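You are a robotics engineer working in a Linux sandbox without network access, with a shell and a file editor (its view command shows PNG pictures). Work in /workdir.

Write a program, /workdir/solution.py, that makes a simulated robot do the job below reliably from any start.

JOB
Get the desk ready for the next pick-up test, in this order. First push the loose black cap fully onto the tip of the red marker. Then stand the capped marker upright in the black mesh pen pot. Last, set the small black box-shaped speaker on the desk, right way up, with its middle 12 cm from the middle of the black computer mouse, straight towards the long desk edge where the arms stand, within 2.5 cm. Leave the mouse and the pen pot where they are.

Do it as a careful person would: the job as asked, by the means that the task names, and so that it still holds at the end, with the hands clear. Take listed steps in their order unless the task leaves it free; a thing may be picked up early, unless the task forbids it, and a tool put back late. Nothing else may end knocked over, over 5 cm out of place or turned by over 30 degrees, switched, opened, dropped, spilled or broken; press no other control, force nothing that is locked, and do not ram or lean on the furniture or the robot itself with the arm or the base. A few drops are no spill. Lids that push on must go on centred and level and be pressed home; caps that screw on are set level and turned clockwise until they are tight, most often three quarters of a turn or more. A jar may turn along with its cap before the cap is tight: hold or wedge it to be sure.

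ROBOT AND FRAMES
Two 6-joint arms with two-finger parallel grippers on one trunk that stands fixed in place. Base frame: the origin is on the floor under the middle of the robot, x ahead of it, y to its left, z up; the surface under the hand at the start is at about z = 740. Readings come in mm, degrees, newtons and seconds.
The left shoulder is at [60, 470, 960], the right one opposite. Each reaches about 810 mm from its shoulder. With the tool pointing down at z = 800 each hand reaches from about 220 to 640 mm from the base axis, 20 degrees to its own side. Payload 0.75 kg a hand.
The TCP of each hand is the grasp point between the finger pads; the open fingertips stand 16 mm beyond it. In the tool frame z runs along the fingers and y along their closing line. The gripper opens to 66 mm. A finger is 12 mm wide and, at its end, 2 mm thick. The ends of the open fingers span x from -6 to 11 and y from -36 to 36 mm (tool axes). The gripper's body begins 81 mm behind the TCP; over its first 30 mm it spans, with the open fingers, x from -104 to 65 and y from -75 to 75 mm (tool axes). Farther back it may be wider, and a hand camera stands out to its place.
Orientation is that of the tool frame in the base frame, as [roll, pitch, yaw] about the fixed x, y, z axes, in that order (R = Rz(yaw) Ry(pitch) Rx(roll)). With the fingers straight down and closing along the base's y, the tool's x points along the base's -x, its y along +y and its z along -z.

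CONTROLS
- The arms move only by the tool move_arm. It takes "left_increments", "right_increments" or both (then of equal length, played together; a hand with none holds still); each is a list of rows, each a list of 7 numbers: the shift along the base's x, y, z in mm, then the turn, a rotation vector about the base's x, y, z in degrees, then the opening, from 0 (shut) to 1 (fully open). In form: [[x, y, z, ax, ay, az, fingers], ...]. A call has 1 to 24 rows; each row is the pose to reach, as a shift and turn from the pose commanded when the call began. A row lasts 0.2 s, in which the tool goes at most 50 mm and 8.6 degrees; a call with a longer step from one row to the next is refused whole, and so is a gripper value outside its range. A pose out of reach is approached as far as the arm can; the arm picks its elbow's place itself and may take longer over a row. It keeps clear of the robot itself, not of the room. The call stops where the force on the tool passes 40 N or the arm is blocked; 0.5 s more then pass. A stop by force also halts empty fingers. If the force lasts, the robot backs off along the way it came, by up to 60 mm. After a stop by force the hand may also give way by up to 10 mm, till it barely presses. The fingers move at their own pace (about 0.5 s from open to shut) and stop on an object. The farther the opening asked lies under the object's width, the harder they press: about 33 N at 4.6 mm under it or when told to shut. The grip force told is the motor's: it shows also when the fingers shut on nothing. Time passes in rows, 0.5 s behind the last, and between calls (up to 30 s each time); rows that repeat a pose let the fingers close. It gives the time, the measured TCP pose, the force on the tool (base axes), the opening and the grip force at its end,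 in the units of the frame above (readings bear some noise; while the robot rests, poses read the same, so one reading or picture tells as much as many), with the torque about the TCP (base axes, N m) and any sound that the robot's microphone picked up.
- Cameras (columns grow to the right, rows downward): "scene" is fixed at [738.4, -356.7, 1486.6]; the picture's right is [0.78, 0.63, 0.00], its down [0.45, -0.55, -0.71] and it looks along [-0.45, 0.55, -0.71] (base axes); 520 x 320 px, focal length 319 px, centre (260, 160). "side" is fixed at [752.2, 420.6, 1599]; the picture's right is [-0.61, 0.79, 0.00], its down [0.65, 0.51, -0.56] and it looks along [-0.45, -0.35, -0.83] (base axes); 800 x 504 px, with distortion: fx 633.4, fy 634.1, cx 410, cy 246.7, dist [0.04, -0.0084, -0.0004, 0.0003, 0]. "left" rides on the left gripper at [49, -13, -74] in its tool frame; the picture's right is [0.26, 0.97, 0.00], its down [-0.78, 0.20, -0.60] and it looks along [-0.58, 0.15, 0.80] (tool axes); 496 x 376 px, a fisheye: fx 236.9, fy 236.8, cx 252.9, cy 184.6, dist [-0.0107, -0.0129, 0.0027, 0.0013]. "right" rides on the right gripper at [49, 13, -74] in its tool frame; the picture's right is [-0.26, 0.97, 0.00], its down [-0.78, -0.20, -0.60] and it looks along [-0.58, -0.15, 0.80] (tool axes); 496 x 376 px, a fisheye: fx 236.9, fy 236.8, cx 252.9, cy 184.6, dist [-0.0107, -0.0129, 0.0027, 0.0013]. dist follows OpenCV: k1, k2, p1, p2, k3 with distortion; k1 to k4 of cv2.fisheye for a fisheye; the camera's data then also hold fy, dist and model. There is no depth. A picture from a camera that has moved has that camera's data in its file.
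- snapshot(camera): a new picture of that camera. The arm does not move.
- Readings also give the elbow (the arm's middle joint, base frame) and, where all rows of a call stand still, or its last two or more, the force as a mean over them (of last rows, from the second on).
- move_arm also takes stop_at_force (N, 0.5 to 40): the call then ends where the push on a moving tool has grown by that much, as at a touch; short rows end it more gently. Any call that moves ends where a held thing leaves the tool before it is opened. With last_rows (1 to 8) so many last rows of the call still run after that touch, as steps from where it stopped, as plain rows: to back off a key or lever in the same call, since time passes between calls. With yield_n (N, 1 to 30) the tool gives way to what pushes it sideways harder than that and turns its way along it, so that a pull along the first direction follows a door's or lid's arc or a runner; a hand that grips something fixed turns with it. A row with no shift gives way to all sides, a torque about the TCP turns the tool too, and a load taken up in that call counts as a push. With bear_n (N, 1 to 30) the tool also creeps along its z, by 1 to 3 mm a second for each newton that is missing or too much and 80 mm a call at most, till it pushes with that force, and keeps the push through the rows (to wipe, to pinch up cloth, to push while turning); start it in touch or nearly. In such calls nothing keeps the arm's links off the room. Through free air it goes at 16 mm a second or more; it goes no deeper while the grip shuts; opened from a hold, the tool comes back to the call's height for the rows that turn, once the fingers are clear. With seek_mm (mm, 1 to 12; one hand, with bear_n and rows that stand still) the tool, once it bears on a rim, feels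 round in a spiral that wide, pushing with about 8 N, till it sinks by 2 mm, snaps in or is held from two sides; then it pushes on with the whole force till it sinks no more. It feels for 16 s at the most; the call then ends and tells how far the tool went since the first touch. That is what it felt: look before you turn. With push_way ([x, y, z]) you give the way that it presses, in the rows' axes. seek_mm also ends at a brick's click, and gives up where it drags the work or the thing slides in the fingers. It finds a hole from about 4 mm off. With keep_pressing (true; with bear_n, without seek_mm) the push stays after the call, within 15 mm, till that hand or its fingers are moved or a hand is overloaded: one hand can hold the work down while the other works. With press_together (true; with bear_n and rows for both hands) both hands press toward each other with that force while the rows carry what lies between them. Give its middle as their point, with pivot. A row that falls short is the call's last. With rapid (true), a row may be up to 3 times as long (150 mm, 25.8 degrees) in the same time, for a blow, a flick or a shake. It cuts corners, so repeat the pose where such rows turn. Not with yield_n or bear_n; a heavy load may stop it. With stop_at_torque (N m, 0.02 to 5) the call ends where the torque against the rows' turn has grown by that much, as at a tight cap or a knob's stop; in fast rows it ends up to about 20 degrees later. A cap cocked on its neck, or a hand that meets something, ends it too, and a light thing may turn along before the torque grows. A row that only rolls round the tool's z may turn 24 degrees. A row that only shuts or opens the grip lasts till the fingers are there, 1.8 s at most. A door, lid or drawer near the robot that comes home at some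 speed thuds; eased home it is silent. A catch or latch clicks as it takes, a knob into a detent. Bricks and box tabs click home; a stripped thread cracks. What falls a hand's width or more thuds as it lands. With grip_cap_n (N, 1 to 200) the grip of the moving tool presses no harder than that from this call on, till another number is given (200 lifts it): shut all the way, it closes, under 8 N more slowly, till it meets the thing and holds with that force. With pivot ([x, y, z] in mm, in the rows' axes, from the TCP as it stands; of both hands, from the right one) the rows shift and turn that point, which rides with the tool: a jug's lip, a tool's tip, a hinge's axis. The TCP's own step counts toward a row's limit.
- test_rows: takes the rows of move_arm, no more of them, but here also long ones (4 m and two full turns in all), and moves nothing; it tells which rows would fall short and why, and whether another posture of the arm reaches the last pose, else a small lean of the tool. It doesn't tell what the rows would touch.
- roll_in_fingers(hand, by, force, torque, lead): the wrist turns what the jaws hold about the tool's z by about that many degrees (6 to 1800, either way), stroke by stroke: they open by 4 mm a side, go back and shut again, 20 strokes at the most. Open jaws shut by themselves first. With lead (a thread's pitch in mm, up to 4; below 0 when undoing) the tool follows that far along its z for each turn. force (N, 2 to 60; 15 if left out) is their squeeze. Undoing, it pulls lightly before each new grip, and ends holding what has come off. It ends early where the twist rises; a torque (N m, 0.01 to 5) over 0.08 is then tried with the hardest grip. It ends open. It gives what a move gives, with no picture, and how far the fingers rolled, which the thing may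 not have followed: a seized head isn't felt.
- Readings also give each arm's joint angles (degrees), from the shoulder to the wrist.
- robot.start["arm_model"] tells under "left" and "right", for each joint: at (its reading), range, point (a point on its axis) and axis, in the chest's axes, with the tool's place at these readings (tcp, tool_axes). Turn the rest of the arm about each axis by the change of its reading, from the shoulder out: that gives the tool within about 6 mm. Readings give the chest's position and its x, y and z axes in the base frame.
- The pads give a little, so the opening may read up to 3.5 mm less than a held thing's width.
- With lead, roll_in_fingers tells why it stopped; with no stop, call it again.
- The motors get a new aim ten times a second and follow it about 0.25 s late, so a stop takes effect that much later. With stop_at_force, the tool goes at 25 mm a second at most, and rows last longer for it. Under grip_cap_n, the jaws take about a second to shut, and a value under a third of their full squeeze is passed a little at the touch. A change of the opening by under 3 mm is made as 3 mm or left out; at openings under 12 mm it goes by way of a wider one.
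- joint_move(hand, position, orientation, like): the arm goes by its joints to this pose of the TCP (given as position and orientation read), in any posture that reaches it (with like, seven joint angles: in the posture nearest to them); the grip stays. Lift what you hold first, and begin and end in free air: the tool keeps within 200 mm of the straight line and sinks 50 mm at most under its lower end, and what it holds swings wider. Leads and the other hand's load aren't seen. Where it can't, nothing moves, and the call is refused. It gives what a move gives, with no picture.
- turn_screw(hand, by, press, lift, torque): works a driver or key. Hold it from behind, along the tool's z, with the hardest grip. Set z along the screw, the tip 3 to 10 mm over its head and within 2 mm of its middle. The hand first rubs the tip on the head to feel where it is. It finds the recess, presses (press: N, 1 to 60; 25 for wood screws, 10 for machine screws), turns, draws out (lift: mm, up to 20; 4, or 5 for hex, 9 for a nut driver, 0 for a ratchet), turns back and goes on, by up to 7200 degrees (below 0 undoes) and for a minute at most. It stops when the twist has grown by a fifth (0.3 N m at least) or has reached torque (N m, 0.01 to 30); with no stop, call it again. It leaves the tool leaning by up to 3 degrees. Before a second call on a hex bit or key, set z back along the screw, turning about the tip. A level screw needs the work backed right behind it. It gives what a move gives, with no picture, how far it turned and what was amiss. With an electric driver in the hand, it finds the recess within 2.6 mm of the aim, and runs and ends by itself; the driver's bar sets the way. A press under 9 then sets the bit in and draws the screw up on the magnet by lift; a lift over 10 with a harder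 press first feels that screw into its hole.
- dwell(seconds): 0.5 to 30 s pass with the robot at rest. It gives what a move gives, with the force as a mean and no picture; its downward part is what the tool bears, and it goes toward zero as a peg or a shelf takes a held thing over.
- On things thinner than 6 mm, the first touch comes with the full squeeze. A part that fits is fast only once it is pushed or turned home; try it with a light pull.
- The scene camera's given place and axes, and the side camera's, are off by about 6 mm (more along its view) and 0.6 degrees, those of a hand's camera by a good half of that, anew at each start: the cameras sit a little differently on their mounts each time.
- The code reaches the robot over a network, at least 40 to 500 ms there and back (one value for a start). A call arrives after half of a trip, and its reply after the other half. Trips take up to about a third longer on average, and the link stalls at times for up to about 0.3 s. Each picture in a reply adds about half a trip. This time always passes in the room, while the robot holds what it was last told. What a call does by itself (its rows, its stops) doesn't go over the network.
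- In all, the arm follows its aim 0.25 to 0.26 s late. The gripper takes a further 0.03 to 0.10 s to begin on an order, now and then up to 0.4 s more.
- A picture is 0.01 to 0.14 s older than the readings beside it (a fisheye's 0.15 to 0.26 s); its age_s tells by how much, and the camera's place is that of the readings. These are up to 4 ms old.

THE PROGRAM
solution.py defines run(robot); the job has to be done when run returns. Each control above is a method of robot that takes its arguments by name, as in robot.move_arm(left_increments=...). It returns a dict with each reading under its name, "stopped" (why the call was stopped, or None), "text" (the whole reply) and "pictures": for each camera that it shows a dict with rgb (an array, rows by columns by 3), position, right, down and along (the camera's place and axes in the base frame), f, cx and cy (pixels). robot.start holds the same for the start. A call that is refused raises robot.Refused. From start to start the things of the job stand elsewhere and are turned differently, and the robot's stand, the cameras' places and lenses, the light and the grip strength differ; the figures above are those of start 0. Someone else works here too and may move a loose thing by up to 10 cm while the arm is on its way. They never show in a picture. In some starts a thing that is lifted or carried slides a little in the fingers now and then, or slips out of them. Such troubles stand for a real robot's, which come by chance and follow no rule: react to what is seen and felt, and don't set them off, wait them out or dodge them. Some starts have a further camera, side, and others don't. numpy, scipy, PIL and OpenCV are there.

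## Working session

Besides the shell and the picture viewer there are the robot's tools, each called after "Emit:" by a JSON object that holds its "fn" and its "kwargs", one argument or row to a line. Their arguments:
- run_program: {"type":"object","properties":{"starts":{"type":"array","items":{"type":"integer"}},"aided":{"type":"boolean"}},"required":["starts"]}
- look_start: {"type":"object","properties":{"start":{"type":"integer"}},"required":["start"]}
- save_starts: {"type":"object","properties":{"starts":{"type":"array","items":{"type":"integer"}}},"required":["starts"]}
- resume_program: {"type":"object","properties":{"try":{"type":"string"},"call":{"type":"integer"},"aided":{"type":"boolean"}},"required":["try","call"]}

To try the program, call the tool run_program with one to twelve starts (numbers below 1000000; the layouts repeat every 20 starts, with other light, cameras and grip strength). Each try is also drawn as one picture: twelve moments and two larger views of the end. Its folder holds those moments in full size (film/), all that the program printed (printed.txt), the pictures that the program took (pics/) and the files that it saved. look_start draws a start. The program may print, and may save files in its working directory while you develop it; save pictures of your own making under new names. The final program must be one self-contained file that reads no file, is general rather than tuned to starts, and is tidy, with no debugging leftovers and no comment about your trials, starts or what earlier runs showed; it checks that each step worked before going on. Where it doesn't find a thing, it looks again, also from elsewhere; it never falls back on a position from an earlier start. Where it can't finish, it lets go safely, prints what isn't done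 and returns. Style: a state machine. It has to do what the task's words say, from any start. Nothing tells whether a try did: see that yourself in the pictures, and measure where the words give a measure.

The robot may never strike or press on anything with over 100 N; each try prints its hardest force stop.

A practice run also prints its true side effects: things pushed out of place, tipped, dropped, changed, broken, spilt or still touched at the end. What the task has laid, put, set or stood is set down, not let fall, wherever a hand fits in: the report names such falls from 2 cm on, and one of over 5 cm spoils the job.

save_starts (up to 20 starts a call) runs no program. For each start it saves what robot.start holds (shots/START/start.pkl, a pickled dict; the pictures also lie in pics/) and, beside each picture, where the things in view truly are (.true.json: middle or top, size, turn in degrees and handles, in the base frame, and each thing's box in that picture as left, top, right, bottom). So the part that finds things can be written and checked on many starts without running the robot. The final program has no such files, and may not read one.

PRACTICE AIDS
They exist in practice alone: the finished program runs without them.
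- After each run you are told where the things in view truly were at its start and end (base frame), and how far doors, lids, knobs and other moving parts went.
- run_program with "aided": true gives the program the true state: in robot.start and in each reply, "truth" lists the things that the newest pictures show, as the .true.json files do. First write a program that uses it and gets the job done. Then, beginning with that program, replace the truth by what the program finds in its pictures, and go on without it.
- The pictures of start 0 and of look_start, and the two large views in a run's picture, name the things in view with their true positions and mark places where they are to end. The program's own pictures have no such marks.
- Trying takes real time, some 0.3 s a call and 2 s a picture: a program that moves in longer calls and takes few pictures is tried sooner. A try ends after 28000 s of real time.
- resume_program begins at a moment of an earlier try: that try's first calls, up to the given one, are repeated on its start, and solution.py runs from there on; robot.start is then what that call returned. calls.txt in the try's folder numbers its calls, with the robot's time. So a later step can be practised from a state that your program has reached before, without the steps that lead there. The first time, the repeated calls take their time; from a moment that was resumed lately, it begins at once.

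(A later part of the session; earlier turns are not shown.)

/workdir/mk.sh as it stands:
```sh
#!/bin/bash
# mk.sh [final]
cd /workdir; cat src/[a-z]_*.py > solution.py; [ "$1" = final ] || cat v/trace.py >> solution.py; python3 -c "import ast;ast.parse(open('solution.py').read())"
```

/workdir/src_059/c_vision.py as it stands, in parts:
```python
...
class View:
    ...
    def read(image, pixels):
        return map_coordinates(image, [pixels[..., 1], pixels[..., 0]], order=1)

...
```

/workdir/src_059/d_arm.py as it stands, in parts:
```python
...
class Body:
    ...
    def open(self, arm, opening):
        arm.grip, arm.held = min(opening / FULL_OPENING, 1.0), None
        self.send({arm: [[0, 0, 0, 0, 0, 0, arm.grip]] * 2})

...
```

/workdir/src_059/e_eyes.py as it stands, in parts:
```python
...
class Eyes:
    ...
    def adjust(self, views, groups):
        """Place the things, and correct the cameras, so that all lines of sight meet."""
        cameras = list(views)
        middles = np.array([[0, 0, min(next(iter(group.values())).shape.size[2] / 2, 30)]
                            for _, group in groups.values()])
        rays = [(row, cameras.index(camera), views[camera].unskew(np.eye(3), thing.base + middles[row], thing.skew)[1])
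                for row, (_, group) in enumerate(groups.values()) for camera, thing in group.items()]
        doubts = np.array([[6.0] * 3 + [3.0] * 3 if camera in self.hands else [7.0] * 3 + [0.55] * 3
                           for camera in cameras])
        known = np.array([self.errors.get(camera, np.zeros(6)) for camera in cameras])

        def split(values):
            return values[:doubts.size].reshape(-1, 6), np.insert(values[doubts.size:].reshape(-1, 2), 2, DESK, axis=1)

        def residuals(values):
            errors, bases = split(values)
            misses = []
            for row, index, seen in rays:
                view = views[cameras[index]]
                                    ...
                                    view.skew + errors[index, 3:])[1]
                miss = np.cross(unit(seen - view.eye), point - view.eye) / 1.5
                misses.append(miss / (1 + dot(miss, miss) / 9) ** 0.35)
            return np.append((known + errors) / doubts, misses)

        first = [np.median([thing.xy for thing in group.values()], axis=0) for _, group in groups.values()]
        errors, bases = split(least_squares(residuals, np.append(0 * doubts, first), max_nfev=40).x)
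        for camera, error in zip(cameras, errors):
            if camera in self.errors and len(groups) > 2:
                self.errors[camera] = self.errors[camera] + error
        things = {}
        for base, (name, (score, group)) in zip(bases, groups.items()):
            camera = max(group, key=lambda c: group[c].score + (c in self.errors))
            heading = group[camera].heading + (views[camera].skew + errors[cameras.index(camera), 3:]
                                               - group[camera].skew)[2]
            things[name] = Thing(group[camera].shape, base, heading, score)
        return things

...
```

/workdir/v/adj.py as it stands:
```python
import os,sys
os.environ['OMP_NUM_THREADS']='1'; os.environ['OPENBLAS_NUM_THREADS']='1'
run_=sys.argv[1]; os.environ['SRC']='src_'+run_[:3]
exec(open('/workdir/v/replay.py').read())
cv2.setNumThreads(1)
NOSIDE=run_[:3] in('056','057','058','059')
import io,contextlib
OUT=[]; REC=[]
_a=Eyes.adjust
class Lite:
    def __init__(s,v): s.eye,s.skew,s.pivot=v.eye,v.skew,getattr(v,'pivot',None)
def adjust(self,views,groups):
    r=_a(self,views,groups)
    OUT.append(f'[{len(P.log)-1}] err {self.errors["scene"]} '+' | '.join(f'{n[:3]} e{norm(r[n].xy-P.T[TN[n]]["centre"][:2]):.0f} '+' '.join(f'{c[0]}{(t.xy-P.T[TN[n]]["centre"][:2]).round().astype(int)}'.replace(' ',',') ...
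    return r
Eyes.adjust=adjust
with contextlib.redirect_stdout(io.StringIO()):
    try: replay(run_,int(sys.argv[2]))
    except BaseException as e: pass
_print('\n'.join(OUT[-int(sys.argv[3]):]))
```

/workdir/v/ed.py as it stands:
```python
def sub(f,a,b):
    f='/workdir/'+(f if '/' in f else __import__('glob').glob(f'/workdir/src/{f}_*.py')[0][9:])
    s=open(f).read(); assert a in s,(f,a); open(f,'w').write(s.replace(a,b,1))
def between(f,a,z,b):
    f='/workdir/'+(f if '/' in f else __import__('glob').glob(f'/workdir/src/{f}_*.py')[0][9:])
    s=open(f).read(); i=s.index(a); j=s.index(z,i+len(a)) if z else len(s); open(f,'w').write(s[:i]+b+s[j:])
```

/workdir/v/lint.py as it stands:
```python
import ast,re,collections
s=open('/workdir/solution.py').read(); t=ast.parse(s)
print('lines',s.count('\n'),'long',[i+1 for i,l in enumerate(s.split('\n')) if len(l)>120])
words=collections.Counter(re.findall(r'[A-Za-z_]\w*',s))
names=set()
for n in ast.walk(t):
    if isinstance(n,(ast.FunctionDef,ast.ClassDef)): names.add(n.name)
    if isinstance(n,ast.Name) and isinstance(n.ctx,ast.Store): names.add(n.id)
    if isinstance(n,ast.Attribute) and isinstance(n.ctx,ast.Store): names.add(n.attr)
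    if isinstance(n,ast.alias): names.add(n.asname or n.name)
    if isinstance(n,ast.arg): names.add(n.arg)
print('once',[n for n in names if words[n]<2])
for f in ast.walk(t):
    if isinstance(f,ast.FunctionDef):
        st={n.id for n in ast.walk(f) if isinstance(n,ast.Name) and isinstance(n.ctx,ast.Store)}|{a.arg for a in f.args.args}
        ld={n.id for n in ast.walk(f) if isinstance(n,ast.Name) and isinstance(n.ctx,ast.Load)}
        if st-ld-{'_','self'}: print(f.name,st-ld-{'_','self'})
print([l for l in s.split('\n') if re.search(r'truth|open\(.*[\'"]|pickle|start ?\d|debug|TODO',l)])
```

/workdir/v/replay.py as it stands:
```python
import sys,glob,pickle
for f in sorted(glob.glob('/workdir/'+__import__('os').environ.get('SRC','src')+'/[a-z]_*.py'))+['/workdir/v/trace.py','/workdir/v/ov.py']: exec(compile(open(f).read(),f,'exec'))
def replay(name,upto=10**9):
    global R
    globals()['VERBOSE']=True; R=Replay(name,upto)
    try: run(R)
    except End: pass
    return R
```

```bash
cd /workdir; python3 - <<'E'
exec(open('/workdir/v/ed.py').read())
sub('e','''        known = np.array([self.errors.get(camera, np.zeros(6)) for camera in cameras])
''','''        checked = len(rays) > len(groups) + 1       # if not, the cameras keep the corrections that they have
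        known = checked * np.array([self.errors.get(camera, np.zeros(6)) for camera in cameras])
''')
sub('e','''            if camera in self.errors and len(groups) > 2:
''','''            if camera in self.errors and checked and len(groups) > 2:
''')
E
cp -r src src_060; sed -i 's/^run_=sys.argv\[1\]; os.environ\[.SRC.\]=.*/run_=sys.argv[1]; os.environ["SRC"]=os.environ.get("S","src_"+run_[:3])/' v/adj.py; S=src_060 python3 v/adj.py 059_start341 110 6 | cut -c1-200 & S=src_060 python3 v/adj.py 059_start378 212 4 | cut -c1-200; wait
```

```text
[76] err [-4.1 -3.1  2.3 -0.1  0.8  0.2] mou e8 s[6,-10] l[-16,48] r[11,4] | pot e9 s[6,-8] l[-12,16] | spe e9 s[7,-8] l[7,13] r[20,14] | mar e9 s[8,-9] l[10,13] | cap e9 s[6,-10] r[18,11]
[80] err [-3.3 -4.2  3.2 -0.1  0.8  0.3] mou e11 s[4,-8] l[-17,51] | pot e11 s[5,-6] l[-13,16] | spe e11 s[6,-6] l[7,15] | cap e12 s[5,-7] | mar e11 s[8,-6] l[9,13]
[84] err [-4.8  1.5  4.   0.1  0.6 -0.1] mou e5 s[5,-11] | pot e6 s[5,-9] l[-11,18] | spe e7 s[7,-8] | cap e6 s[6,-10] | mar e10 s[8,-9] l[-12,,2]
[89] err [-5.6  0.   5.8  0.   0.8  0.1] mou e4 s[5,1] | pot e2 s[6,3] l[-7,5] | spe e2 s[7,2] | cap e3 s[6,1] | mar e0 s[10,3] l[-4,1]
[105] err [-5.6  0.   5.8  0.   0.8  0.1] mou e4 s[-2,-4] | pot e5 s[-2,-1] l[-5,5] | spe e2 s[1,-1] | cap e3 s[-1,-3]
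[109] err [-5.6  0.   5.8  0.   0.8  0.1] mou e4 s[-2,-4] | pot e2 s[-2,-1] | spe e2 s[1,-1] | cap e3 s[0,-3]
[189] err [-2.3  1.4  4.3  0.   0.5 -0. ] mou e6 s[2,0] | pot e5 s[3,0] l[-10,34] | spe e5 s[1,0] l[9,6]
[193] err [-2.3  1.4  4.3  0.   0.5 -0. ] mou e6 s[3,5] | pot e6 s[5,4] | spe e4 s[2,4]
[197] err [-2.3  1.4  4.3  0.   0.5 -0. ] mou e3 s[3,5] | spe e3 s[2,4] l[-10,,7]
[211] err [-2.3  1.4  4.3  0.   0.5 -0. ] mou e6 s[3,5] | pot e9 s[7,5]
```

```bash
cd /workdir; ./mk.sh final; python3 v/lint.py; cp solution.py keep_060.py; wc -l solution.py; awk 'length>120' solution.py | wc -l; grep -nE 'open\(.*[\x27"]|pickle|truth|NOSIDE' solution.py | head
```

```text
lines 1949 long []
once []
[]
1949 solution.py
0
```

Emit:
{"fn": "run_program", "kwargs": {
  "starts": [400,401,402,403,404,405,406,407,408,409,410,411]
}}

```text
start 400: the program ran to its end; ended at 639 s after 337 calls; force stops 0; side effects: none; picture: runs/060_start400/film.png
truly, at the start (base frame, mm): red marker middle [463.0, 50.0, 746.0], turned -90.0 degrees; pen pot middle [360.0, 299.0, 789.0], turned -23.0 degrees; small speaker middle [591.0, 209.0, 750.0], turned 121.0 degrees; desk top [645.0, -300.0, 740.0], turned -90.0 degrees; computer mouse middle [556.0, -44.0, 760.0], turned -89.0 degrees; mouse mat middle [570.0, 370.0, 742.0], turned -87.0 degrees; red marker cap middle [550.0, 30.0, 765.0], turned -90.0 degrees; main mouse button middle [582.0, -30.0, 763.0], turned to -0.0 degrees (shut 0.0, open 2.0); menu mouse button middle [586.0, -55.0, 762.0], turned to -0.0 degrees (shut 0.0, open 2.0); scroll wheel middle [587.0, -42.0, 761.0], turned to -0.0 degrees (shut 0.0, open 360.0)
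truly, at the end (base frame, mm): red marker middle [355.0, 277.0, 807.0], turned -108.0 degrees; pen pot middle [360.0, 299.0, 789.0], turned -23.0 degrees; small speaker middle [436.0, -44.0, 750.0], turned 134.0 degrees; desk top [645.0, -300.0, 740.0], turned -90.0 degrees; computer mouse middle [556.0, -44.0, 760.0], turned -89.0 degrees; red marker cap middle [352.0, 267.0, 856.0], turned -120.0 degrees; mouse mat middle [570.0, 370.0, 742.0], turned -87.0 degrees; menu mouse button middle [586.0, -55.0, 762.0], turned to -0.0 degrees (shut 0.0, open 2.0); small usb plug middle [642.0, -312.0, 772.0], turned -2.0 degrees; scroll wheel middle [587.0, -42.0, 761.0], turned to -0.0 degrees (shut 0.0, open 360.0); main mouse button middle [582.0, -30.0, 763.0], turned to -0.0 degrees (shut 0.0, open 2.0); green circuit board middle [676.0, -393.0, 769.0], turned -92.0 degrees; first signal lead middle [584.0, -520.0, 779.0]; first lead plug middle [556.0, -526.0, 756.0], turned -70.0 degrees; wide tape strip middle [600.0, -476.0, 740.0], turned -90.0 degrees
truly, parts that move: main mouse button turns from 0 (shut) to 2 (open) degrees: -0 at the start, -0 to -0 on the way, -0 at the end; menu mouse button turns from 0 (shut) to 2 (open) degrees: -0 at the start, -0 to -0 on the way, -0 at the end; scroll wheel turns from 0 (shut) to 360 (open) degrees: -0 at the start, -0 to -0 on the way, -0 at the end; back arrow key slides from 0 (shut) to 2 (open) mm: -0 at the start, -0 to -0 on the way, -0 at the end; down arrow key slides from 0 (shut) to 2 (open) mm: -0 at the start, -0 to -0 on the way, -0 at the end; second alt key slides from 0 (shut) to 2 (open) mm: -0 at the start, -0 to -0 on the way, -0 at the end; second ctrl key slides from 0 (shut) to 2 (open)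 mm: -0 at the start, -0 to -0 on the way, -0 at the end; space key slides from 0 (shut) to 2 (open) mm: -0 at the start, -0 to -0 on the way, -0 at the end
cap_marker: the cap has not gone home
The desk is ready.

start 401: the program ran to its end; ended at 711 s after 346 calls; force stops 0; side effects: none; picture: runs/060_start401/film.png
truly, at the start (base frame, mm): red marker middle [413.0, 0.0, 746.0], turned -90.0 degrees; pen pot middle [437.0, 79.0, 789.0], turned 167.0 degrees; small speaker middle [646.0, 113.0, 750.0], turned 170.0 degrees; desk top [595.0, -350.0, 740.0], turned -90.0 degrees; computer mouse middle [505.0, -84.0, 760.0], turned -89.0 degrees; red marker cap middle [500.0, -20.0, 765.0], turned -90.0 degrees; menu mouse button middle [535.0, -96.0, 762.0], turned to -0.0 degrees (shut 0.0, open 2.0); main mouse button middle [531.0, -71.0, 763.0], turned to -0.0 degrees (shut 0.0, open 2.0); scroll wheel middle [536.0, -83.0, 761.0], turned to -0.0 degrees (shut 0.0, open 360.0); small usb plug middle [592.0, -362.0, 772.0], turned -2.0 degrees; usb cable middle [665.0, -235.0, 747.0]
truly, at the end (base frame, mm): red marker middle [425.0, 59.0, 807.0], turned -116.0 degrees; pen pot middle [437.0, 79.0, 789.0], turned 167.0 degrees; small speaker middle [388.0, -83.0, 750.0], turned 159.0 degrees; desk top [595.0, -350.0, 740.0], turned -90.0 degrees; computer mouse middle [505.0, -84.0, 760.0], turned -89.0 degrees; red marker cap middle [422.0, 51.0, 856.0], turned -118.0 degrees; mouse mat middle [520.0, 320.0, 742.0], turned -87.0 degrees; menu mouse button middle [535.0, -96.0, 762.0], turned to -0.0 degrees (shut 0.0, open 2.0); scroll wheel middle [536.0, -83.0, 761.0], turned to -0.0 degrees (shut 0.0, open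 360.0); main mouse button middle [531.0, -71.0, 763.0], turned to -0.0 degrees (shut 0.0, open 2.0); small usb plug middle [592.0, -362.0, 772.0], turned -2.0 degrees; board usb socket middle [591.0, -399.0, 772.0], slid to 0.0 (shut 0.0, open 0.0); round power plug middle [645.0, -384.0, 774.0], turned -2.0 degrees; usb cable middle [665.0, -235.0, 747.0]; seventh lead plug middle [626.0, -439.0, 785.0], turned -92.0 degrees; eighth lead plug middle [618.0, -450.0, 785.0], turned -92.0 degrees
truly, parts that move: menu mouse button turns from 0 (shut) to 2 (open) degrees: -0 at the start, -0 to -0 on the way, -0 at the end; main mouse button turns from 0 (shut) to 2 (open) degrees: -0 at the start, -0 to -0 on the way, -0 at the end; scroll wheel turns from 0 (shut) to 360 (open) degrees: -0 at the start, -0 to -0 on the way, -0 at the end; board usb socket slides from 0 (shut) to 0 (open) mm: 0 at the start, 0 to 0 on the way, 0 at the end; board power socket slides from 0 (shut) to 0 (open) mm: 0 at the start, 0 to 0 on the way, 0 at the end; second shift key slides from 0 (shut) to 2 (open) mm: -0 at the start, -0 to -0 on the way, -0 at the end; down arrow key slides from 0 (shut) to 2 (open) mm: -0 at the start, -0 to -0 on the way, -0 at the end; forward arrow key slides from 0 (shut) to 2 (open) mm: -0 at the start, -0 to -0 on the way, -0 at the end
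fetch_parts: moved meanwhile: marker
The desk is ready.

start 402: the program ran to its end; ended at 422 s after 257 calls; force stops 0; side effects: none; picture: runs/060_start402/film.png
truly, at the start (base frame, mm): red marker middle [413.0, 50.0, 746.0], turned -90.0 degrees; pen pot middle [408.0, 158.0, 789.0], turned -68.0 degrees; small speaker middle [608.0, 171.0, 750.0], turned 144.0 degrees; desk top [595.0, -300.0, 740.0], turned -90.0 degrees; computer mouse middle [468.0, -105.0, 760.0], turned -89.0 degrees; mouse mat middle [520.0, 370.0, 742.0], turned -87.0 degrees; red marker cap middle [500.0, 30.0, 765.0], turned -90.0 degrees; main mouse button middle [494.0, -92.0, 763.0], turned to -0.0 degrees (shut 0.0, open 2.0); scroll wheel middle [499.0, -104.0, 761.0], turned to -0.0 degrees (shut 0.0, open 360.0); menu mouse button middle [498.0, -117.0, 762.0], turned to -0.0 degrees (shut 0.0, open 2.0)
truly, at the end (base frame, mm): red marker middle [431.0, 167.0, 807.0], turned 27.0 degrees; pen pot middle [408.0, 158.0, 789.0], turned -68.0 degrees; small speaker middle [344.0, -107.0, 750.0], turned 116.0 degrees; desk top [595.0, -300.0, 740.0], turned -90.0 degrees; computer mouse middle [468.0, -105.0, 760.0], turned -89.0 degrees; red marker cap middle [438.0, 171.0, 856.0], turned -48.0 degrees; menu mouse button middle [498.0, -117.0, 762.0], turned to -0.0 degrees (shut 0.0, open 2.0); scroll wheel middle [499.0, -104.0, 761.0], turned to -0.0 degrees (shut 0.0, open 360.0); main mouse button middle [494.0, -92.0, 763.0], turned to -0.0 degrees (shut 0.0, open 2.0); small usb plug middle [592.0, -312.0, 772.0], turned -2.0 degrees; board usb socket middle [591.0, -349.0, 772.0], slid to 0.0 (shut 0.0, open 0.0); mouse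 mat middle [520.0, 370.0, 742.0], turned -87.0 degrees; eighth lead plug middle [619.0, -400.0, 785.0], turned -92.0 degrees; round power plug middle [645.0, -334.0, 774.0], turned -2.0 degrees; green circuit board middle [626.0, -393.0, 769.0], turned -92.0 degrees; board power socket middle [645.0, -350.0, 774.0], slid to 0.0 (shut 0.0, open 0.0)
truly, parts that move: main mouse button turns from 0 (shut) to 2 (open) degrees: -0 at the start, -0 to -0 on the way, -0 at the end; scroll wheel turns from 0 (shut) to 360 (open) degrees: -0 at the start, -0 to -0 on the way, -0 at the end; menu mouse button turns from 0 (shut) to 2 (open) degrees: -0 at the start, -0 to -0 on the way, -0 at the end; board usb socket slides from 0 (shut) to 0 (open) mm: 0 at the start, 0 to 0 on the way, 0 at the end; back arrow key slides from 0 (shut) to 2 (open) mm: -0 at the start, -0 to -0 on the way, -0 at the end; down arrow key slides from 0 (shut) to 2 (open) mm: -0 at the start, -0 to -0 on the way, -0 at the end; second alt key slides from 0 (shut) to 2 (open) mm: -0 at the start, -0 to -0 on the way, -0 at the end; second ctrl key slides from 0 (shut) to 2 (open) mm: -0 at the start, -0 to -0 on the way, -0 at the end
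fetch_parts: moved meanwhile: marker
The desk is ready.

start 403: the program ran to its end; ended at 464 s after 288 calls; force stops 0; side effects: none; picture: runs/060_start403/film.png
truly, at the start (base frame, mm): red marker middle [413.0, 0.0, 746.0], turned -90.0 degrees; pen pot middle [324.0, 212.0, 789.0], turned 33.0 degrees; small speaker middle [645.0, 99.0, 750.0], turned -97.0 degrees; desk top [595.0, -350.0, 740.0], turned -90.0 degrees; computer mouse middle [637.0, -137.0, 760.0], turned -89.0 degrees; red marker cap middle [500.0, -20.0, 765.0], turned -90.0 degrees; mouse mat middle [520.0, 320.0, 742.0], turned -87.0 degrees; main mouse button middle [663.0, -124.0, 763.0], turned to -0.0 degrees (shut 0.0, open 2.0); menu mouse button middle [667.0, -149.0, 762.0], turned to -0.0 degrees (shut 0.0, open 2.0); scroll wheel middle [668.0, -136.0, 761.0], turned to -0.0 degrees (shut 0.0, open 360.0); small usb plug middle [592.0, -362.0, 772.0], turned -2.0 degrees; usb cable middle [665.0, -235.0, 747.0]
truly, at the end (base frame, mm): red marker middle [336.0, 216.0, 807.0], turned 14.0 degrees; pen pot middle [324.0, 212.0, 789.0], turned 33.0 degrees; small speaker middle [521.0, -140.0, 750.0], turned -141.0 degrees; desk top [595.0, -350.0, 740.0], turned -90.0 degrees; computer mouse middle [637.0, -137.0, 760.0], turned -89.0 degrees; red marker cap middle [336.0, 216.0, 857.0], turned -2.0 degrees; mouse mat middle [520.0, 320.0, 742.0], turned -87.0 degrees; small usb plug middle [592.0, -362.0, 772.0], turned -2.0 degrees; round power plug middle [645.0, -384.0, 774.0], turned -2.0 degrees; eighth lead plug middle [619.0, -450.0, 785.0], turned -92.0 degrees; usb cable middle [665.0, -235.0, 747.0]; board power socket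 middle [645.0, -400.0, 774.0], slid to 0.0 (shut 0.0, open 0.0); green circuit board middle [626.0, -443.0, 769.0], turned -92.0 degrees; menu mouse button middle [667.0, -149.0, 762.0], turned to -0.0 degrees (shut 0.0, open 2.0); main mouse button middle [663.0, -124.0, 763.0], turned to -0.0 degrees (shut 0.0, open 2.0); scroll wheel middle [668.0, -136.0, 761.0], turned to -0.0 degrees (shut 0.0, open 360.0)
truly, parts that move: main mouse button turns from 0 (shut) to 2 (open) degrees: -0 at the start, -0 to -0 on the way, -0 at the end; menu mouse button turns from 0 (shut) to 2 (open) degrees: -0 at the start, -0 to -0 on the way, -0 at the end; scroll wheel turns from 0 (shut) to 360 (open) degrees: -0 at the start, -0 to -0 on the way, -0 at the end; back arrow key slides from 0 (shut) to 2 (open) mm: -0 at the start, -0 to -0 on the way, -0 at the end; second alt key slides from 0 (shut) to 2 (open) mm: -0 at the start, -0 to -0 on the way, -0 at the end; down arrow key slides from 0 (shut) to 2 (open) mm: -0 at the start, -0 to -0 on the way, -0 at the end; second ctrl key slides from 0 (shut) to 2 (open) mm: -0 at the start, -0 to -0 on the way, -0 at the end; space key slides from 0 (shut) to 2 (open) mm: -0 at the start, -0 to -0 on the way, -0 at the end
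The desk is ready.

start 404: the program ran to its end; ended at 550 s after 293 calls; force stops 1, the hardest at 40 N; side effects: none; picture: runs/060_start404/film.png
truly, at the start (base frame, mm): red marker middle [463.0, 50.0, 746.0], turned -90.0 degrees; pen pot middle [325.0, 84.0, 789.0], turned 171.0 degrees; small speaker middle [510.0, 162.0, 750.0], turned 103.0 degrees; desk top [645.0, -300.0, 740.0], turned -90.0 degrees; computer mouse middle [677.0, 40.0, 760.0], turned -89.0 degrees; red marker cap middle [550.0, 30.0, 765.0], turned -90.0 degrees
truly, at the end (base frame, mm): red marker middle [314.0, 62.0, 807.0], turned -122.0 degrees; pen pot middle [325.0, 84.0, 789.0], turned 171.0 degrees; small speaker middle [552.0, 44.0, 750.0], turned 140.0 degrees; desk top [645.0, -300.0, 740.0], turned -90.0 degrees; computer mouse middle [677.0, 40.0, 760.0], turned -89.0 degrees; red marker cap middle [310.0, 56.0, 857.0], turned -144.0 degrees; mouse mat middle [570.0, 370.0, 742.0], turned -87.0 degrees; small usb plug middle [642.0, -312.0, 772.0], turned -2.0 degrees; first signal lead middle [584.0, -520.0, 779.0]; first lead plug middle [556.0, -526.0, 756.0], turned -70.0 degrees; green circuit board middle [676.0, -393.0, 769.0], turned -92.0 degrees; round power plug middle [695.0, -334.0, 774.0], turned -2.0 degrees; wide tape strip middle [600.0, -476.0, 740.0], turned -90.0 degrees; board power socket middle [695.0, -350.0, 774.0], slid to 0.0 (shut 0.0, open 0.0); small chip middle [569.0, -526.0, 751.0], turned -70.0 degrees
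truly, parts that move: front carton flap turns from 180 (shut) to 0 (open) degrees: 25 at the start, 25 to 25 on the way, 25 at the end; left carton flap turns from 180 (shut) to 0 (open) degrees: -0 at the start, -0 to -0 on the way, -0 at the end; main mouse button turns from 0 (shut) to 2 (open) degrees: -0 at the start, -0 to -0 on the way, -0 at the end; scroll wheel turns from 0 (shut) to 360 (open) degrees: -0 at the start, -0 to -0 on the way, -0 at the end; menu mouse button turns from 0 (shut) to 2 (open) degrees: -0 at the start, -0 to -0 on the way, -0 at the end; back arrow key slides from 0 (shut) to 2 (open) mm: -0 at the start, -0 to -0 on the way, -0 at the end; second alt key slides from 0 (shut) to 2 (open) mm: -0 at the start, -0 to -0 on the way, -0 at the end; space key slides from 0 (shut) to 2 (open) mm: -0 at the start, -0 to -0 on the way, -0 at the end
pass_on: stopped in row 7 (left hand): the force on the tool passed its limit at 40 N (the readings are from after the stop); the commanded pose is now the measured one
The desk is ready.

start 405: the program ran to its end; ended at 518 s after 311 calls; force stops 0; side effects: none; picture: runs/060_start405/film.png
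truly, at the start (base frame, mm): red marker middle [413.0, -50.0, 746.0], turned -90.0 degrees; pen pot middle [375.0, 90.0, 789.0], turned -26.0 degrees; small speaker middle [578.0, 1.0, 750.0], turned -27.0 degrees; desk top [595.0, -400.0, 740.0], turned -90.0 degrees; computer mouse middle [640.0, -104.0, 760.0], turned -89.0 degrees; red marker cap middle [500.0, -70.0, 765.0], turned -90.0 degrees; mouse mat middle [520.0, 270.0, 742.0], turned -87.0 degrees; small usb plug middle [592.0, -412.0, 772.0], turned -2.0 degrees; menu mouse button middle [670.0, -115.0, 762.0], turned to -0.0 degrees (shut 0.0, open 2.0); main mouse button middle [666.0, -90.0, 763.0], turned to -0.0 degrees (shut 0.0, open 2.0); scroll wheel middle [671.0, -102.0, 761.0], turned to -0.0 degrees (shut 0.0, open 360.0); usb cable middle [665.0, -285.0, 747.0]; round power plug middle [645.0, -434.0, 774.0], turned -2.0 degrees
truly, at the end (base frame, mm): red marker middle [370.0, 68.0, 807.0], turned -104.0 degrees; pen pot middle [375.0, 90.0, 789.0], turned -26.0 degrees; small speaker middle [511.0, -109.0, 750.0], turned -75.0 degrees; desk top [595.0, -400.0, 740.0], turned -90.0 degrees; computer mouse middle [640.0, -104.0, 760.0], turned -89.0 degrees; red marker cap middle [368.0, 58.0, 856.0], turned -130.0 degrees; mouse mat middle [520.0, 270.0, 742.0], turned -87.0 degrees; small usb plug middle [592.0, -412.0, 772.0], turned -2.0 degrees; usb cable middle [665.0, -285.0, 747.0]; menu mouse button middle [670.0, -115.0, 762.0], turned to -0.0 degrees (shut 0.0, open 2.0); round power plug middle [645.0, -434.0, 774.0], turned -2.0 degrees; main mouse button middle [666.0, -90.0, 763.0], turned to -0.0 degrees (shut 0.0, open 2.0); scroll wheel middle [671.0, -102.0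, 761.0], turned to -0.0 degrees (shut 0.0, open 360.0); board power socket middle [645.0, -450.0, 774.0], slid to 0.0 (shut 0.0, open 0.0); seventh lead plug middle [626.0, -489.0, 785.0], turned -92.0 degrees
truly, parts that move: menu mouse button turns from 0 (shut) to 2 (open) degrees: -0 at the start, -0 to -0 on the way, -0 at the end; main mouse button turns from 0 (shut) to 2 (open) degrees: -0 at the start, -0 to -0 on the way, -0 at the end; scroll wheel turns from 0 (shut) to 360 (open) degrees: -0 at the start, -0 to -0 on the way, -0 at the end; board power socket slides from 0 (shut) to 0 (open) mm: 0 at the start, 0 to 0 on the way, 0 at the end; back arrow key slides from 0 (shut) to 2 (open) mm: -0 at the start, -0 to -0 on the way, -0 at the end; second alt key slides from 0 (shut) to 2 (open) mm: -0 at the start, -0 to -0 on the way, -0 at the end; down arrow key slides from 0 (shut) to 2 (open) mm: -0 at the start, -0 to -0 on the way, -0 at the end; second ctrl key slides from 0 (shut) to 2 (open) mm: -0 at the start, -0 to -0 on the way, -0 at the end
place_speaker: the speaker has slipped out of the right hand
The desk is ready.

start 406: the program ran to its end; ended at 478 s after 257 calls; force stops 0; side effects: none; picture: runs/060_start406/film.png
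truly, at the start (base frame, mm): red marker middle [413.0, 50.0, 746.0], turned -90.0 degrees; pen pot middle [291.0, 280.0, 789.0], turned -48.0 degrees; small speaker middle [495.0, 214.0, 750.0], turned 103.0 degrees; desk top [595.0, -300.0, 740.0], turned -90.0 degrees; computer mouse middle [641.0, -59.0, 760.0], turned -89.0 degrees; red marker cap middle [500.0, 30.0, 765.0], turned -90.0 degrees; main mouse button middle [667.0, -45.0, 763.0], turned to -0.0 degrees (shut 0.0, open 2.0); scroll wheel middle [672.0, -57.0, 761.0], turned to -0.0 degrees (shut 0.0, open 360.0); menu mouse button middle [671.0, -70.0, 762.0], turned to -0.0 degrees (shut 0.0, open 2.0); usb cable middle [665.0, -185.0, 747.0]; small usb plug middle [592.0, -312.0, 772.0], turned -2.0 degrees; mouse mat middle [520.0, 370.0, 742.0], turned -87.0 degrees
truly, at the end (base frame, mm): red marker middle [283.0, 257.0, 807.0], turned 79.0 degrees; pen pot middle [291.0, 280.0, 789.0], turned -48.0 degrees; small speaker middle [522.0, -57.0, 750.0], turned 119.0 degrees; desk top [595.0, -300.0, 740.0], turned -90.0 degrees; computer mouse middle [641.0, -59.0, 760.0], turned -89.0 degrees; red marker cap middle [282.0, 247.0, 856.0], turned -118.0 degrees; small usb plug middle [592.0, -312.0, 772.0], turned -2.0 degrees; mouse mat middle [520.0, 370.0, 742.0], turned -87.0 degrees; seventh lead plug middle [626.0, -389.0, 785.0], turned -92.0 degrees; round power plug middle [645.0, -334.0, 774.0], turned -2.0 degrees; green circuit board middle [626.0, -393.0, 769.0], turned -92.0 degrees; board power socket middle [645.0, -350.0, 774.0], slid to 0.0 (shut 0.0, open 0.0); wide tape strip middle [550.0, -476.0, 740.0], turned -90.0 degrees; first signal lead middle [534.0,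 -520.0, 779.0]; usb cable middle [665.0, -185.0, 747.0]; first lead plug middle [506.0, -526.0, 756.0], turned -70.0 degrees
truly, parts that move: main mouse button turns from 0 (shut) to 2 (open) degrees: -0 at the start, -0 to -0 on the way, -0 at the end; scroll wheel turns from 0 (shut) to 360 (open) degrees: -0 at the start, -0 to -0 on the way, -0 at the end; menu mouse button turns from 0 (shut) to 2 (open) degrees: -0 at the start, -0 to -0 on the way, -0 at the end; back arrow key slides from 0 (shut) to 2 (open) mm: -0 at the start, -0 to -0 on the way, -0 at the end; second alt key slides from 0 (shut) to 2 (open) mm: -0 at the start, -0 to -0 on the way, -0 at the end; down arrow key slides from 0 (shut) to 2 (open) mm: -0 at the start, -0 to -0 on the way, -0 at the end; second ctrl key slides from 0 (shut) to 2 (open) mm: -0 at the start, -0 to -0 on the way, -0 at the end; board power socket slides from 0 (shut) to 0 (open) mm: 0 at the start, 0 to 0 on the way, 0 at the end
fetch_parts: moved meanwhile: marker
The desk is ready.

start 407: the program ran to its end; ended at 757 s after 488 calls; force stops 0; side effects: none; picture: runs/060_start407/film.png
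truly, at the start (base frame, mm): red marker middle [413.0, 0.0, 746.0], turned -90.0 degrees; pen pot middle [355.0, 294.0, 789.0], turned 42.0 degrees; small speaker middle [521.0, 143.0, 750.0], turned 22.0 degrees; computer mouse middle [452.0, -123.0, 760.0], turned -89.0 degrees; main mouse button middle [478.0, -110.0, 763.0], turned to -0.0 degrees (shut 0.0, open 2.0); scroll wheel middle [483.0, -122.0, 761.0], turned to -0.0 degrees (shut 0.0, open 360.0); red marker cap middle [500.0, -20.0, 765.0], turned -90.0 degrees; menu mouse button middle [482.0, -135.0, 762.0], turned to -0.0 degrees (shut 0.0, open 2.0)
truly, at the end (base frame, mm): red marker middle [353.0, 280.0, 807.0], turned -109.0 degrees; pen pot middle [355.0, 294.0, 789.0], turned 42.0 degrees; small speaker middle [333.0, -116.0, 750.0], turned -29.0 degrees; desk top [595.0, -350.0, 740.0], turned -90.0 degrees; computer mouse middle [452.0, -123.0, 760.0], turned -89.0 degrees; red marker cap middle [353.0, 280.0, 857.0], turned -166.0 degrees; menu mouse button middle [482.0, -135.0, 762.0], turned to -0.0 degrees (shut 0.0, open 2.0); scroll wheel middle [483.0, -122.0, 761.0], turned to -0.0 degrees (shut 0.0, open 360.0); main mouse button middle [478.0, -110.0, 763.0], turned to -0.0 degrees (shut 0.0, open 2.0); mouse mat middle [520.0, 320.0, 742.0], turned -87.0 degrees; small usb plug middle [592.0, -362.0, 772.0], turned -2.0 degrees; round power plug middle [645.0, -384.0, 774.0], turned -2.0 degrees; seventh lead plug middle [626.0, -439.0, 785.0], turned -92.0 degrees; eighth lead plug middle [618.0, -450.0, 785.0], turned -92.0 degrees; usb cable middle [665.0, -235.0, 747.0]; board power socket middle [645.0, -400.0, 774.0], slid to 0.0 (shut 0.0, open 0.0)
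truly, parts that move: main mouse button turns from 0 (shut) to 2 (open) degrees: -0 at the start, -0 to -0 on the way, -0 at the end; scroll wheel turns from 0 (shut) to 360 (open) degrees: -0 at the start, -0 to -0 on the way, -0 at the end; menu mouse button turns from 0 (shut) to 2 (open) degrees: -0 at the start, -0 to -0 on the way, -0 at the end; space key slides from 0 (shut) to 2 (open) mm: -0 at the start, -0 to -0 on the way, -0 at the end; second shift key slides from 0 (shut) to 2 (open) mm: -0 at the start, -0 to -0 on the way, -0 at the end; board power socket slides from 0 (shut) to 0 (open) mm: 0 at the start, 0 to 0 on the way, 0 at the end; second charger bay slides from 0 (shut) to 0 (open) mm: -0 at the start, -0 to -0 on the way, -0 at the end; board usb socket slides from 0 (shut) to 0 (open) mm: 0 at the start, 0 to 0 on the way, 0 at the end
fetch_parts: moved meanwhile: marker
place_speaker: the speaker has slipped out of the left hand
The desk is ready.

start 408: the program ran to its end; ended at 358 s after 230 calls; force stops 0; side effects: none; picture: runs/060_start408/film.png
truly, at the start (base frame, mm): red marker middle [463.0, 0.0, 746.0], turned -90.0 degrees; pen pot middle [333.0, 244.0, 789.0], turned 53.0 degrees; small speaker middle [600.0, 151.0, 750.0], turned 114.0 degrees; desk top [645.0, -350.0, 740.0], turned -90.0 degrees; computer mouse middle [503.0, -149.0, 760.0], turned -89.0 degrees; red marker cap middle [550.0, -20.0, 765.0], turned -90.0 degrees; main mouse button middle [529.0, -136.0, 763.0], turned to -0.0 degrees (shut 0.0, open 2.0); scroll wheel middle [534.0, -148.0, 761.0], turned to -0.0 degrees (shut 0.0, open 360.0); menu mouse button middle [533.0, -161.0, 762.0], turned to -0.0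 degrees (shut 0.0, open 2.0); mouse mat middle [570.0, 320.0, 742.0], turned -87.0 degrees
truly, at the end (base frame, mm): red marker middle [354.0, 250.0, 807.0], turned 22.0 degrees; pen pot middle [333.0, 244.0, 789.0], turned 53.0 degrees; small speaker middle [377.0, -153.0, 750.0], turned 129.0 degrees; desk top [645.0, -350.0, 740.0], turned -90.0 degrees; computer mouse middle [503.0, -149.0, 760.0], turned -89.0 degrees; red marker cap middle [365.0, 255.0, 856.0], turned -36.0 degrees; menu mouse button middle [533.0, -161.0, 762.0], turned to -0.0 degrees (shut 0.0, open 2.0); main mouse button middle [529.0, -136.0, 763.0], turned to -0.0 degrees (shut 0.0, open 2.0); scroll wheel middle [534.0, -148.0, 761.0], turned to -0.0 degrees (shut 0.0, open 360.0); mouse mat middle [570.0, 320.0, 742.0], turned -87.0 degrees; small usb plug middle [642.0, -362.0, 772.0], turned -2.0 degrees; board usb socket middle [641.0, -399.0, 772.0], slid to 0.0 (shut 0.0, open 0.0)
truly, parts that move: main mouse button turns from 0 (shut) to 2 (open) degrees: -0 at the start, -0 to -0 on the way, -0 at the end; scroll wheel turns from 0 (shut) to 360 (open) degrees: -0 at the start, -0 to -0 on the way, -0 at the end; menu mouse button turns from 0 (shut) to 2 (open) degrees: -0 at the start, -0 to -0 on the way, -0 at the end; second alt key slides from 0 (shut) to 2 (open) mm: -0 at the start, -0 to -0 on the way, -0 at the end; down arrow key slides from 0 (shut) to 2 (open) mm: -0 at the start, -0 to -0 on the way, -0 at the end; second ctrl key slides from 0 (shut) to 2 (open) mm: -0 at the start, -0 to -0 on the way, -0 at the end; space key slides from 0 (shut) to 2 (open) mm: -0 at the start, -0 to -0 on the way, -0 at the end; board usb socket slides from 0 (shut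) to 0 (open) mm: 0 at the start, 0 to 0 on the way, 0 at the end
The desk is ready.

start 409: the program ran to its end; ended at 355 s after 237 calls; force stops 0; side effects: none; picture: runs/060_start409/film.png
truly, at the start (base frame, mm): red marker middle [413.0, -50.0, 746.0], turned -90.0 degrees; pen pot middle [267.0, 40.0, 789.0], turned 10.0 degrees; small speaker middle [570.0, -69.0, 750.0], turned -155.0 degrees; desk top [595.0, -400.0, 740.0], turned -90.0 degrees; computer mouse middle [617.0, -145.0, 760.0], turned -89.0 degrees; red marker cap middle [500.0, -70.0, 765.0], turned -90.0 degrees; small usb plug middle [592.0, -412.0, 772.0], turned -2.0 degrees; menu mouse button middle [647.0, -157.0, 762.0], turned to -0.0 degrees (shut 0.0, open 2.0); main mouse button middle [643.0, -132.0, 763.0], turned to -0.0 degrees (shut 0.0, open 2.0); scroll wheel middle [648.0, -144.0, 761.0], turned to -0.0 degrees (shut 0.0, open 360.0)
truly, at the end (base frame, mm): red marker middle [252.0, 23.0, 807.0], turned -127.0 degrees; pen pot middle [267.0, 40.0, 789.0], turned 10.0 degrees; small speaker middle [492.0, -138.0, 750.0], turned 155.0 degrees; desk top [595.0, -400.0, 740.0], turned -90.0 degrees; computer mouse middle [617.0, -145.0, 760.0], turned -89.0 degrees; red marker cap middle [246.0, 15.0, 856.0], turned 154.0 degrees; mouse mat middle [520.0, 270.0, 742.0], turned -87.0 degrees; small usb plug middle [592.0, -412.0, 772.0], turned -2.0 degrees; menu mouse button middle [647.0, -157.0, 762.0], turned to -0.0 degrees (shut 0.0, open 2.0); board usb socket middle [591.0, -449.0, 772.0], slid to 0.0 (shut 0.0, open 0.0); main mouse button middle [643.0, -132.0, 763.0], turned to -0.0 degrees (shut 0.0, open 2.0);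 scroll wheel middle [648.0, -144.0, 761.0], turned to -0.0 degrees (shut 0.0, open 360.0); usb cable middle [665.0, -285.0, 747.0]; round power plug middle [645.0, -434.0, 774.0], turned -2.0 degrees; board power socket middle [645.0, -450.0, 774.0], slid to 0.0 (shut 0.0, open 0.0); seventh lead plug middle [626.0, -488.0, 785.0], turned -92.0 degrees
truly, parts that move: menu mouse button turns from 0 (shut) to 2 (open) degrees: -0 at the start, -0 to -0 on the way, -0 at the end; main mouse button turns from 0 (shut) to 2 (open) degrees: -0 at the start, -0 to -0 on the way, -0 at the end; scroll wheel turns from 0 (shut) to 360 (open) degrees: -0 at the start, -0 to -0 on the way, -0 at the end; board usb socket slides from 0 (shut) to 0 (open) mm: 0 at the start, 0 to 0 on the way, 0 at the end; board power socket slides from 0 (shut) to 0 (open) mm: 0 at the start, 0 to 0 on the way, 0 at the end; space key slides from 0 (shut) to 2 (open) mm: -0 at the start, -0 to -0 on the way, -0 at the end; second shift key slides from 0 (shut) to 2 (open) mm: -0 at the start, -0 to -0 on the way, -0 at the end; ctrl key slides from 0 (shut) to 2 (open) mm: -0 at the start, -0 to -0 on the way, -0 at the end
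The desk is ready.

start 410: the program ran to its end; ended at 499 s after 300 calls; force stops 0; side effects: none; picture: runs/060_start410/film.png
truly, at the start (base frame, mm): red marker middle [413.0, -50.0, 746.0], turned -90.0 degrees; pen pot middle [330.0, 43.0, 789.0], turned -43.0 degrees; small speaker middle [571.0, 5.0, 750.0], turned -35.0 degrees; desk top [595.0, -400.0, 740.0], turned -90.0 degrees; computer mouse middle [429.0, -190.0, 760.0], turned -89.0 degrees; red marker cap middle [500.0, -70.0, 765.0], turned -90.0 degrees; main mouse button middle [455.0, -177.0, 763.0], turned to -0.0 degrees (shut 0.0, open 2.0); scroll wheel middle [460.0, -189.0, 761.0], turned to -0.0 degrees (shut 0.0, open 360.0); menu mouse button middle [459.0, -202.0, 762.0], turned to -0.0 degrees (shut 0.0, open 2.0); mouse mat middle [520.0, 270.0, 742.0], turned -87.0 degrees
truly, at the end (base frame, mm): red marker middle [319.0, 23.0, 807.0], turned -120.0 degrees; pen pot middle [330.0, 43.0, 789.0], turned -43.0 degrees; small speaker middle [309.0, -189.0, 750.0], turned -143.0 degrees; desk top [595.0, -400.0, 740.0], turned -90.0 degrees; computer mouse middle [429.0, -190.0, 760.0], turned -89.0 degrees; red marker cap middle [314.0, 14.0, 856.0], turned -146.0 degrees; menu mouse button middle [459.0, -202.0, 762.0], turned to -0.0 degrees (shut 0.0, open 2.0); scroll wheel middle [460.0, -189.0, 761.0], turned to -0.0 degrees (shut 0.0, open 360.0); main mouse button middle [455.0, -177.0, 763.0], turned to -0.0 degrees (shut 0.0, open 2.0); mouse mat middle [520.0, 270.0, 742.0], turned -87.0 degrees; small usb plug middle [592.0, -412.0, 772.0], turned -2.0 degrees; round power plug middle [645.0, -434.0, 774.0], turned -2.0 degrees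; green circuit board middle [626.0, -493.0, 769.0], turned -92.0 degrees; usb cable middle [665.0, -285.0, 747.0]; second board lead middle [629.0, -574.0, 812.0]; first board lead middle [640.0, -557.0, 801.0]
truly, parts that move: main mouse button turns from 0 (shut) to 2 (open) degrees: -0 at the start, -0 to -0 on the way, -0 at the end; scroll wheel turns from 0 (shut) to 360 (open) degrees: -0 at the start, -0 to -0 on the way, -0 at the end; menu mouse button turns from 0 (shut) to 2 (open) degrees: -0 at the start, -0 to -0 on the way, -0 at the end; back arrow key slides from 0 (shut) to 2 (open) mm: -0 at the start, -0 to -0 on the way, -0 at the end; down arrow key slides from 0 (shut) to 2 (open) mm: -0 at the start, -0 to -0 on the way, -0 at the end; second alt key slides from 0 (shut) to 2 (open) mm: -0 at the start, -0 to -0 on the way, -0 at the end; second ctrl key slides from 0 (shut) to 2 (open) mm: -0 at the start, -0 to -0 on the way, -0 at the end; space key slides from 0 (shut) to 2 (open) mm: -0 at the start, -0 to -0 on the way, -0 at the end
The desk is ready.

start 411: the program ran to its end; ended at 425 s after 249 calls; force stops 0; side effects: none; picture: runs/060_start411/film.png
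truly, at the start (base frame, mm): red marker middle [413.0, 0.0, 746.0], turned -90.0 degrees; pen pot middle [310.0, 211.0, 789.0], turned -20.0 degrees; small speaker middle [463.0, 53.0, 750.0], turned -14.0 degrees; desk top [595.0, -350.0, 740.0], turned -90.0 degrees; computer mouse middle [423.0, -187.0, 760.0], turned -89.0 degrees; main mouse button middle [449.0, -174.0, 763.0], turned to -0.0 degrees (shut 0.0, open 2.0); scroll wheel middle [454.0, -186.0, 761.0], turned to -0.0 degrees (shut 0.0, open 360.0); menu mouse button middle [453.0, -199.0, 762.0], turned to -0.0 degrees (shut 0.0, open 2.0); red marker cap middle [500.0, -20.0, 765.0], turned -90.0 degrees; small usb plug middle [592.0, -362.0, 772.0], turned -2.0 degrees; usb cable middle [665.0, -235.0, 747.0]
truly, at the end (base frame, mm): red marker middle [331.0, 223.0, 807.0], turned 25.0 degrees; pen pot middle [310.0, 211.0, 789.0], turned -20.0 degrees; small speaker middle [299.0, -181.0, 750.0], turned -168.0 degrees; desk top [595.0, -350.0, 740.0], turned -90.0 degrees; computer mouse middle [423.0, -187.0, 760.0], turned -89.0 degrees; red marker cap middle [339.0, 227.0, 856.0], turned -4.0 degrees; menu mouse button middle [453.0, -199.0, 762.0], turned to -0.0 degrees (shut 0.0, open 2.0); main mouse button middle [449.0, -174.0, 763.0], turned to -0.0 degrees (shut 0.0, open 2.0); scroll wheel middle [454.0, -186.0, 761.0], turned to -0.0 degrees (shut 0.0, open 360.0); mouse mat middle [520.0, 320.0, 742.0], turned -87.0 degrees; small usb plug middle [592.0, -362.0, 772.0], turned -2.0 degrees; seventh lead plug middle [626.0, -439.0, 785.0], turned -92.0 degrees; eighth lead plug middle [618.0, -450.0, 785.0], turned -92.0 degrees; board power socket middle [645.0, -400.0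, 774.0], slid to 0.0 (shut 0.0, open 0.0); usb cable middle [665.0, -235.0, 747.0]; green circuit board middle [626.0, -443.0, 769.0], turned -92.0 degrees
truly, parts that move: main mouse button turns from 0 (shut) to 2 (open) degrees: -0 at the start, -0 to -0 on the way, -0 at the end; scroll wheel turns from 0 (shut) to 360 (open) degrees: -0 at the start, -0 to -0 on the way, -0 at the end; menu mouse button turns from 0 (shut) to 2 (open) degrees: -0 at the start, -0 to -0 on the way, -0 at the end; space key slides from 0 (shut) to 2 (open) mm: -0 at the start, -0 to -0 on the way, -0 at the end; alt key slides from 0 (shut) to 2 (open) mm: -0 at the start, -0 to -0 on the way, -0 at the end; menu key slides from 0 (shut) to 2 (open) mm: -0 at the start, -0 to -0 on the way, -0 at the end; fn key slides from 0 (shut) to 2 (open) mm: -0 at the start, -0 to -0 on the way, -0 at the end; board power socket slides from 0 (shut) to 0 (open) mm: 0 at the start, 0 to 0 on the way, 0 at the end
fetch_parts: moved meanwhile: marker
The desk is ready.
```

```bash
cd /workdir && cmp solution.py keep_060.py && echo same && cat v/ends.py && ls runs | grep '^060' && cat runs/060_start404/printed.txt && grep -n -i 'stop' runs/060_start404/calls.txt | head -20
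```

```text
same
import glob,json,sys,re
for f in sorted(glob.glob('/workdir/src/[a-c]_*.py')): exec(compile(open(f).read(),f,'exec'))
END={220:(437,-43),221:(384,-88),222:(349,-111),223:(515,-138),224:(552,41),225:(512,-97),226:(518,-54),227:(336,-120),228:(375,-156),229:(491,-140),230:(305,-179),231:(301,-182),
232:(488,-86),233:(542,-50),234:(355,-203),235:(437,-146),236:(555,-41),237:(502,-199),238:(338,-120),239:(444,-105),241:(386,-78),253:(542,-53),257:(498,-204),244:(554,43)}
tiles=[]
for s,xy in END.items():
    d=glob.glob(f'/workdir/runs/05[45]_start{s}')[0]; row=[]
    for cam in ('side','right','scene'):
        fs=sorted(glob.glob(f'{d}/pics/*_{cam}.png'),key=lambda f:int(f.split('/')[-1].split('_')[0]))
        if not fs or len(row)==2: continue
        p=json.load(open(fs[-1][:-4]+'.json')); im=cv2.imread(fs[-1]); p['rgb']=im[...,::-1]
        v=View(p,*camera_pose(p)); c=np.array([*xy,750.]); px=v.project(c); r=int(v.focal[0]*62/norm(c-v.eye))
        t=cv2.getRectSubPix(im,(2*r,2*r),tuple(map(float,px))); t=cv2.resize(t,(130,130),interpolation=cv2.INTER_CUBIC)
        t=np.uint8(255*(t/255.)**0.7); cv2.putText(t,f'{s} {cam}',(2,12),0,0.42,(0,0,255),1); row.append(t)
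    tiles.append(np.hstack(row))
cv2.imwrite('/workdir/v/a.png',np.vstack([np.hstack(tiles[i:i+4]) for i in range(0,24,4)]))
060_start400
060_start401
060_start402
060_start403
060_start404
060_start405
060_start406
060_start407
060_start408
060_start409
060_start410
060_start411
pass_on: stopped in row 7 (left hand): the force on the tool passed its limit at 40 N (the readings are from after the stop); the commanded pose is now the measured one
The desk is ready.
```

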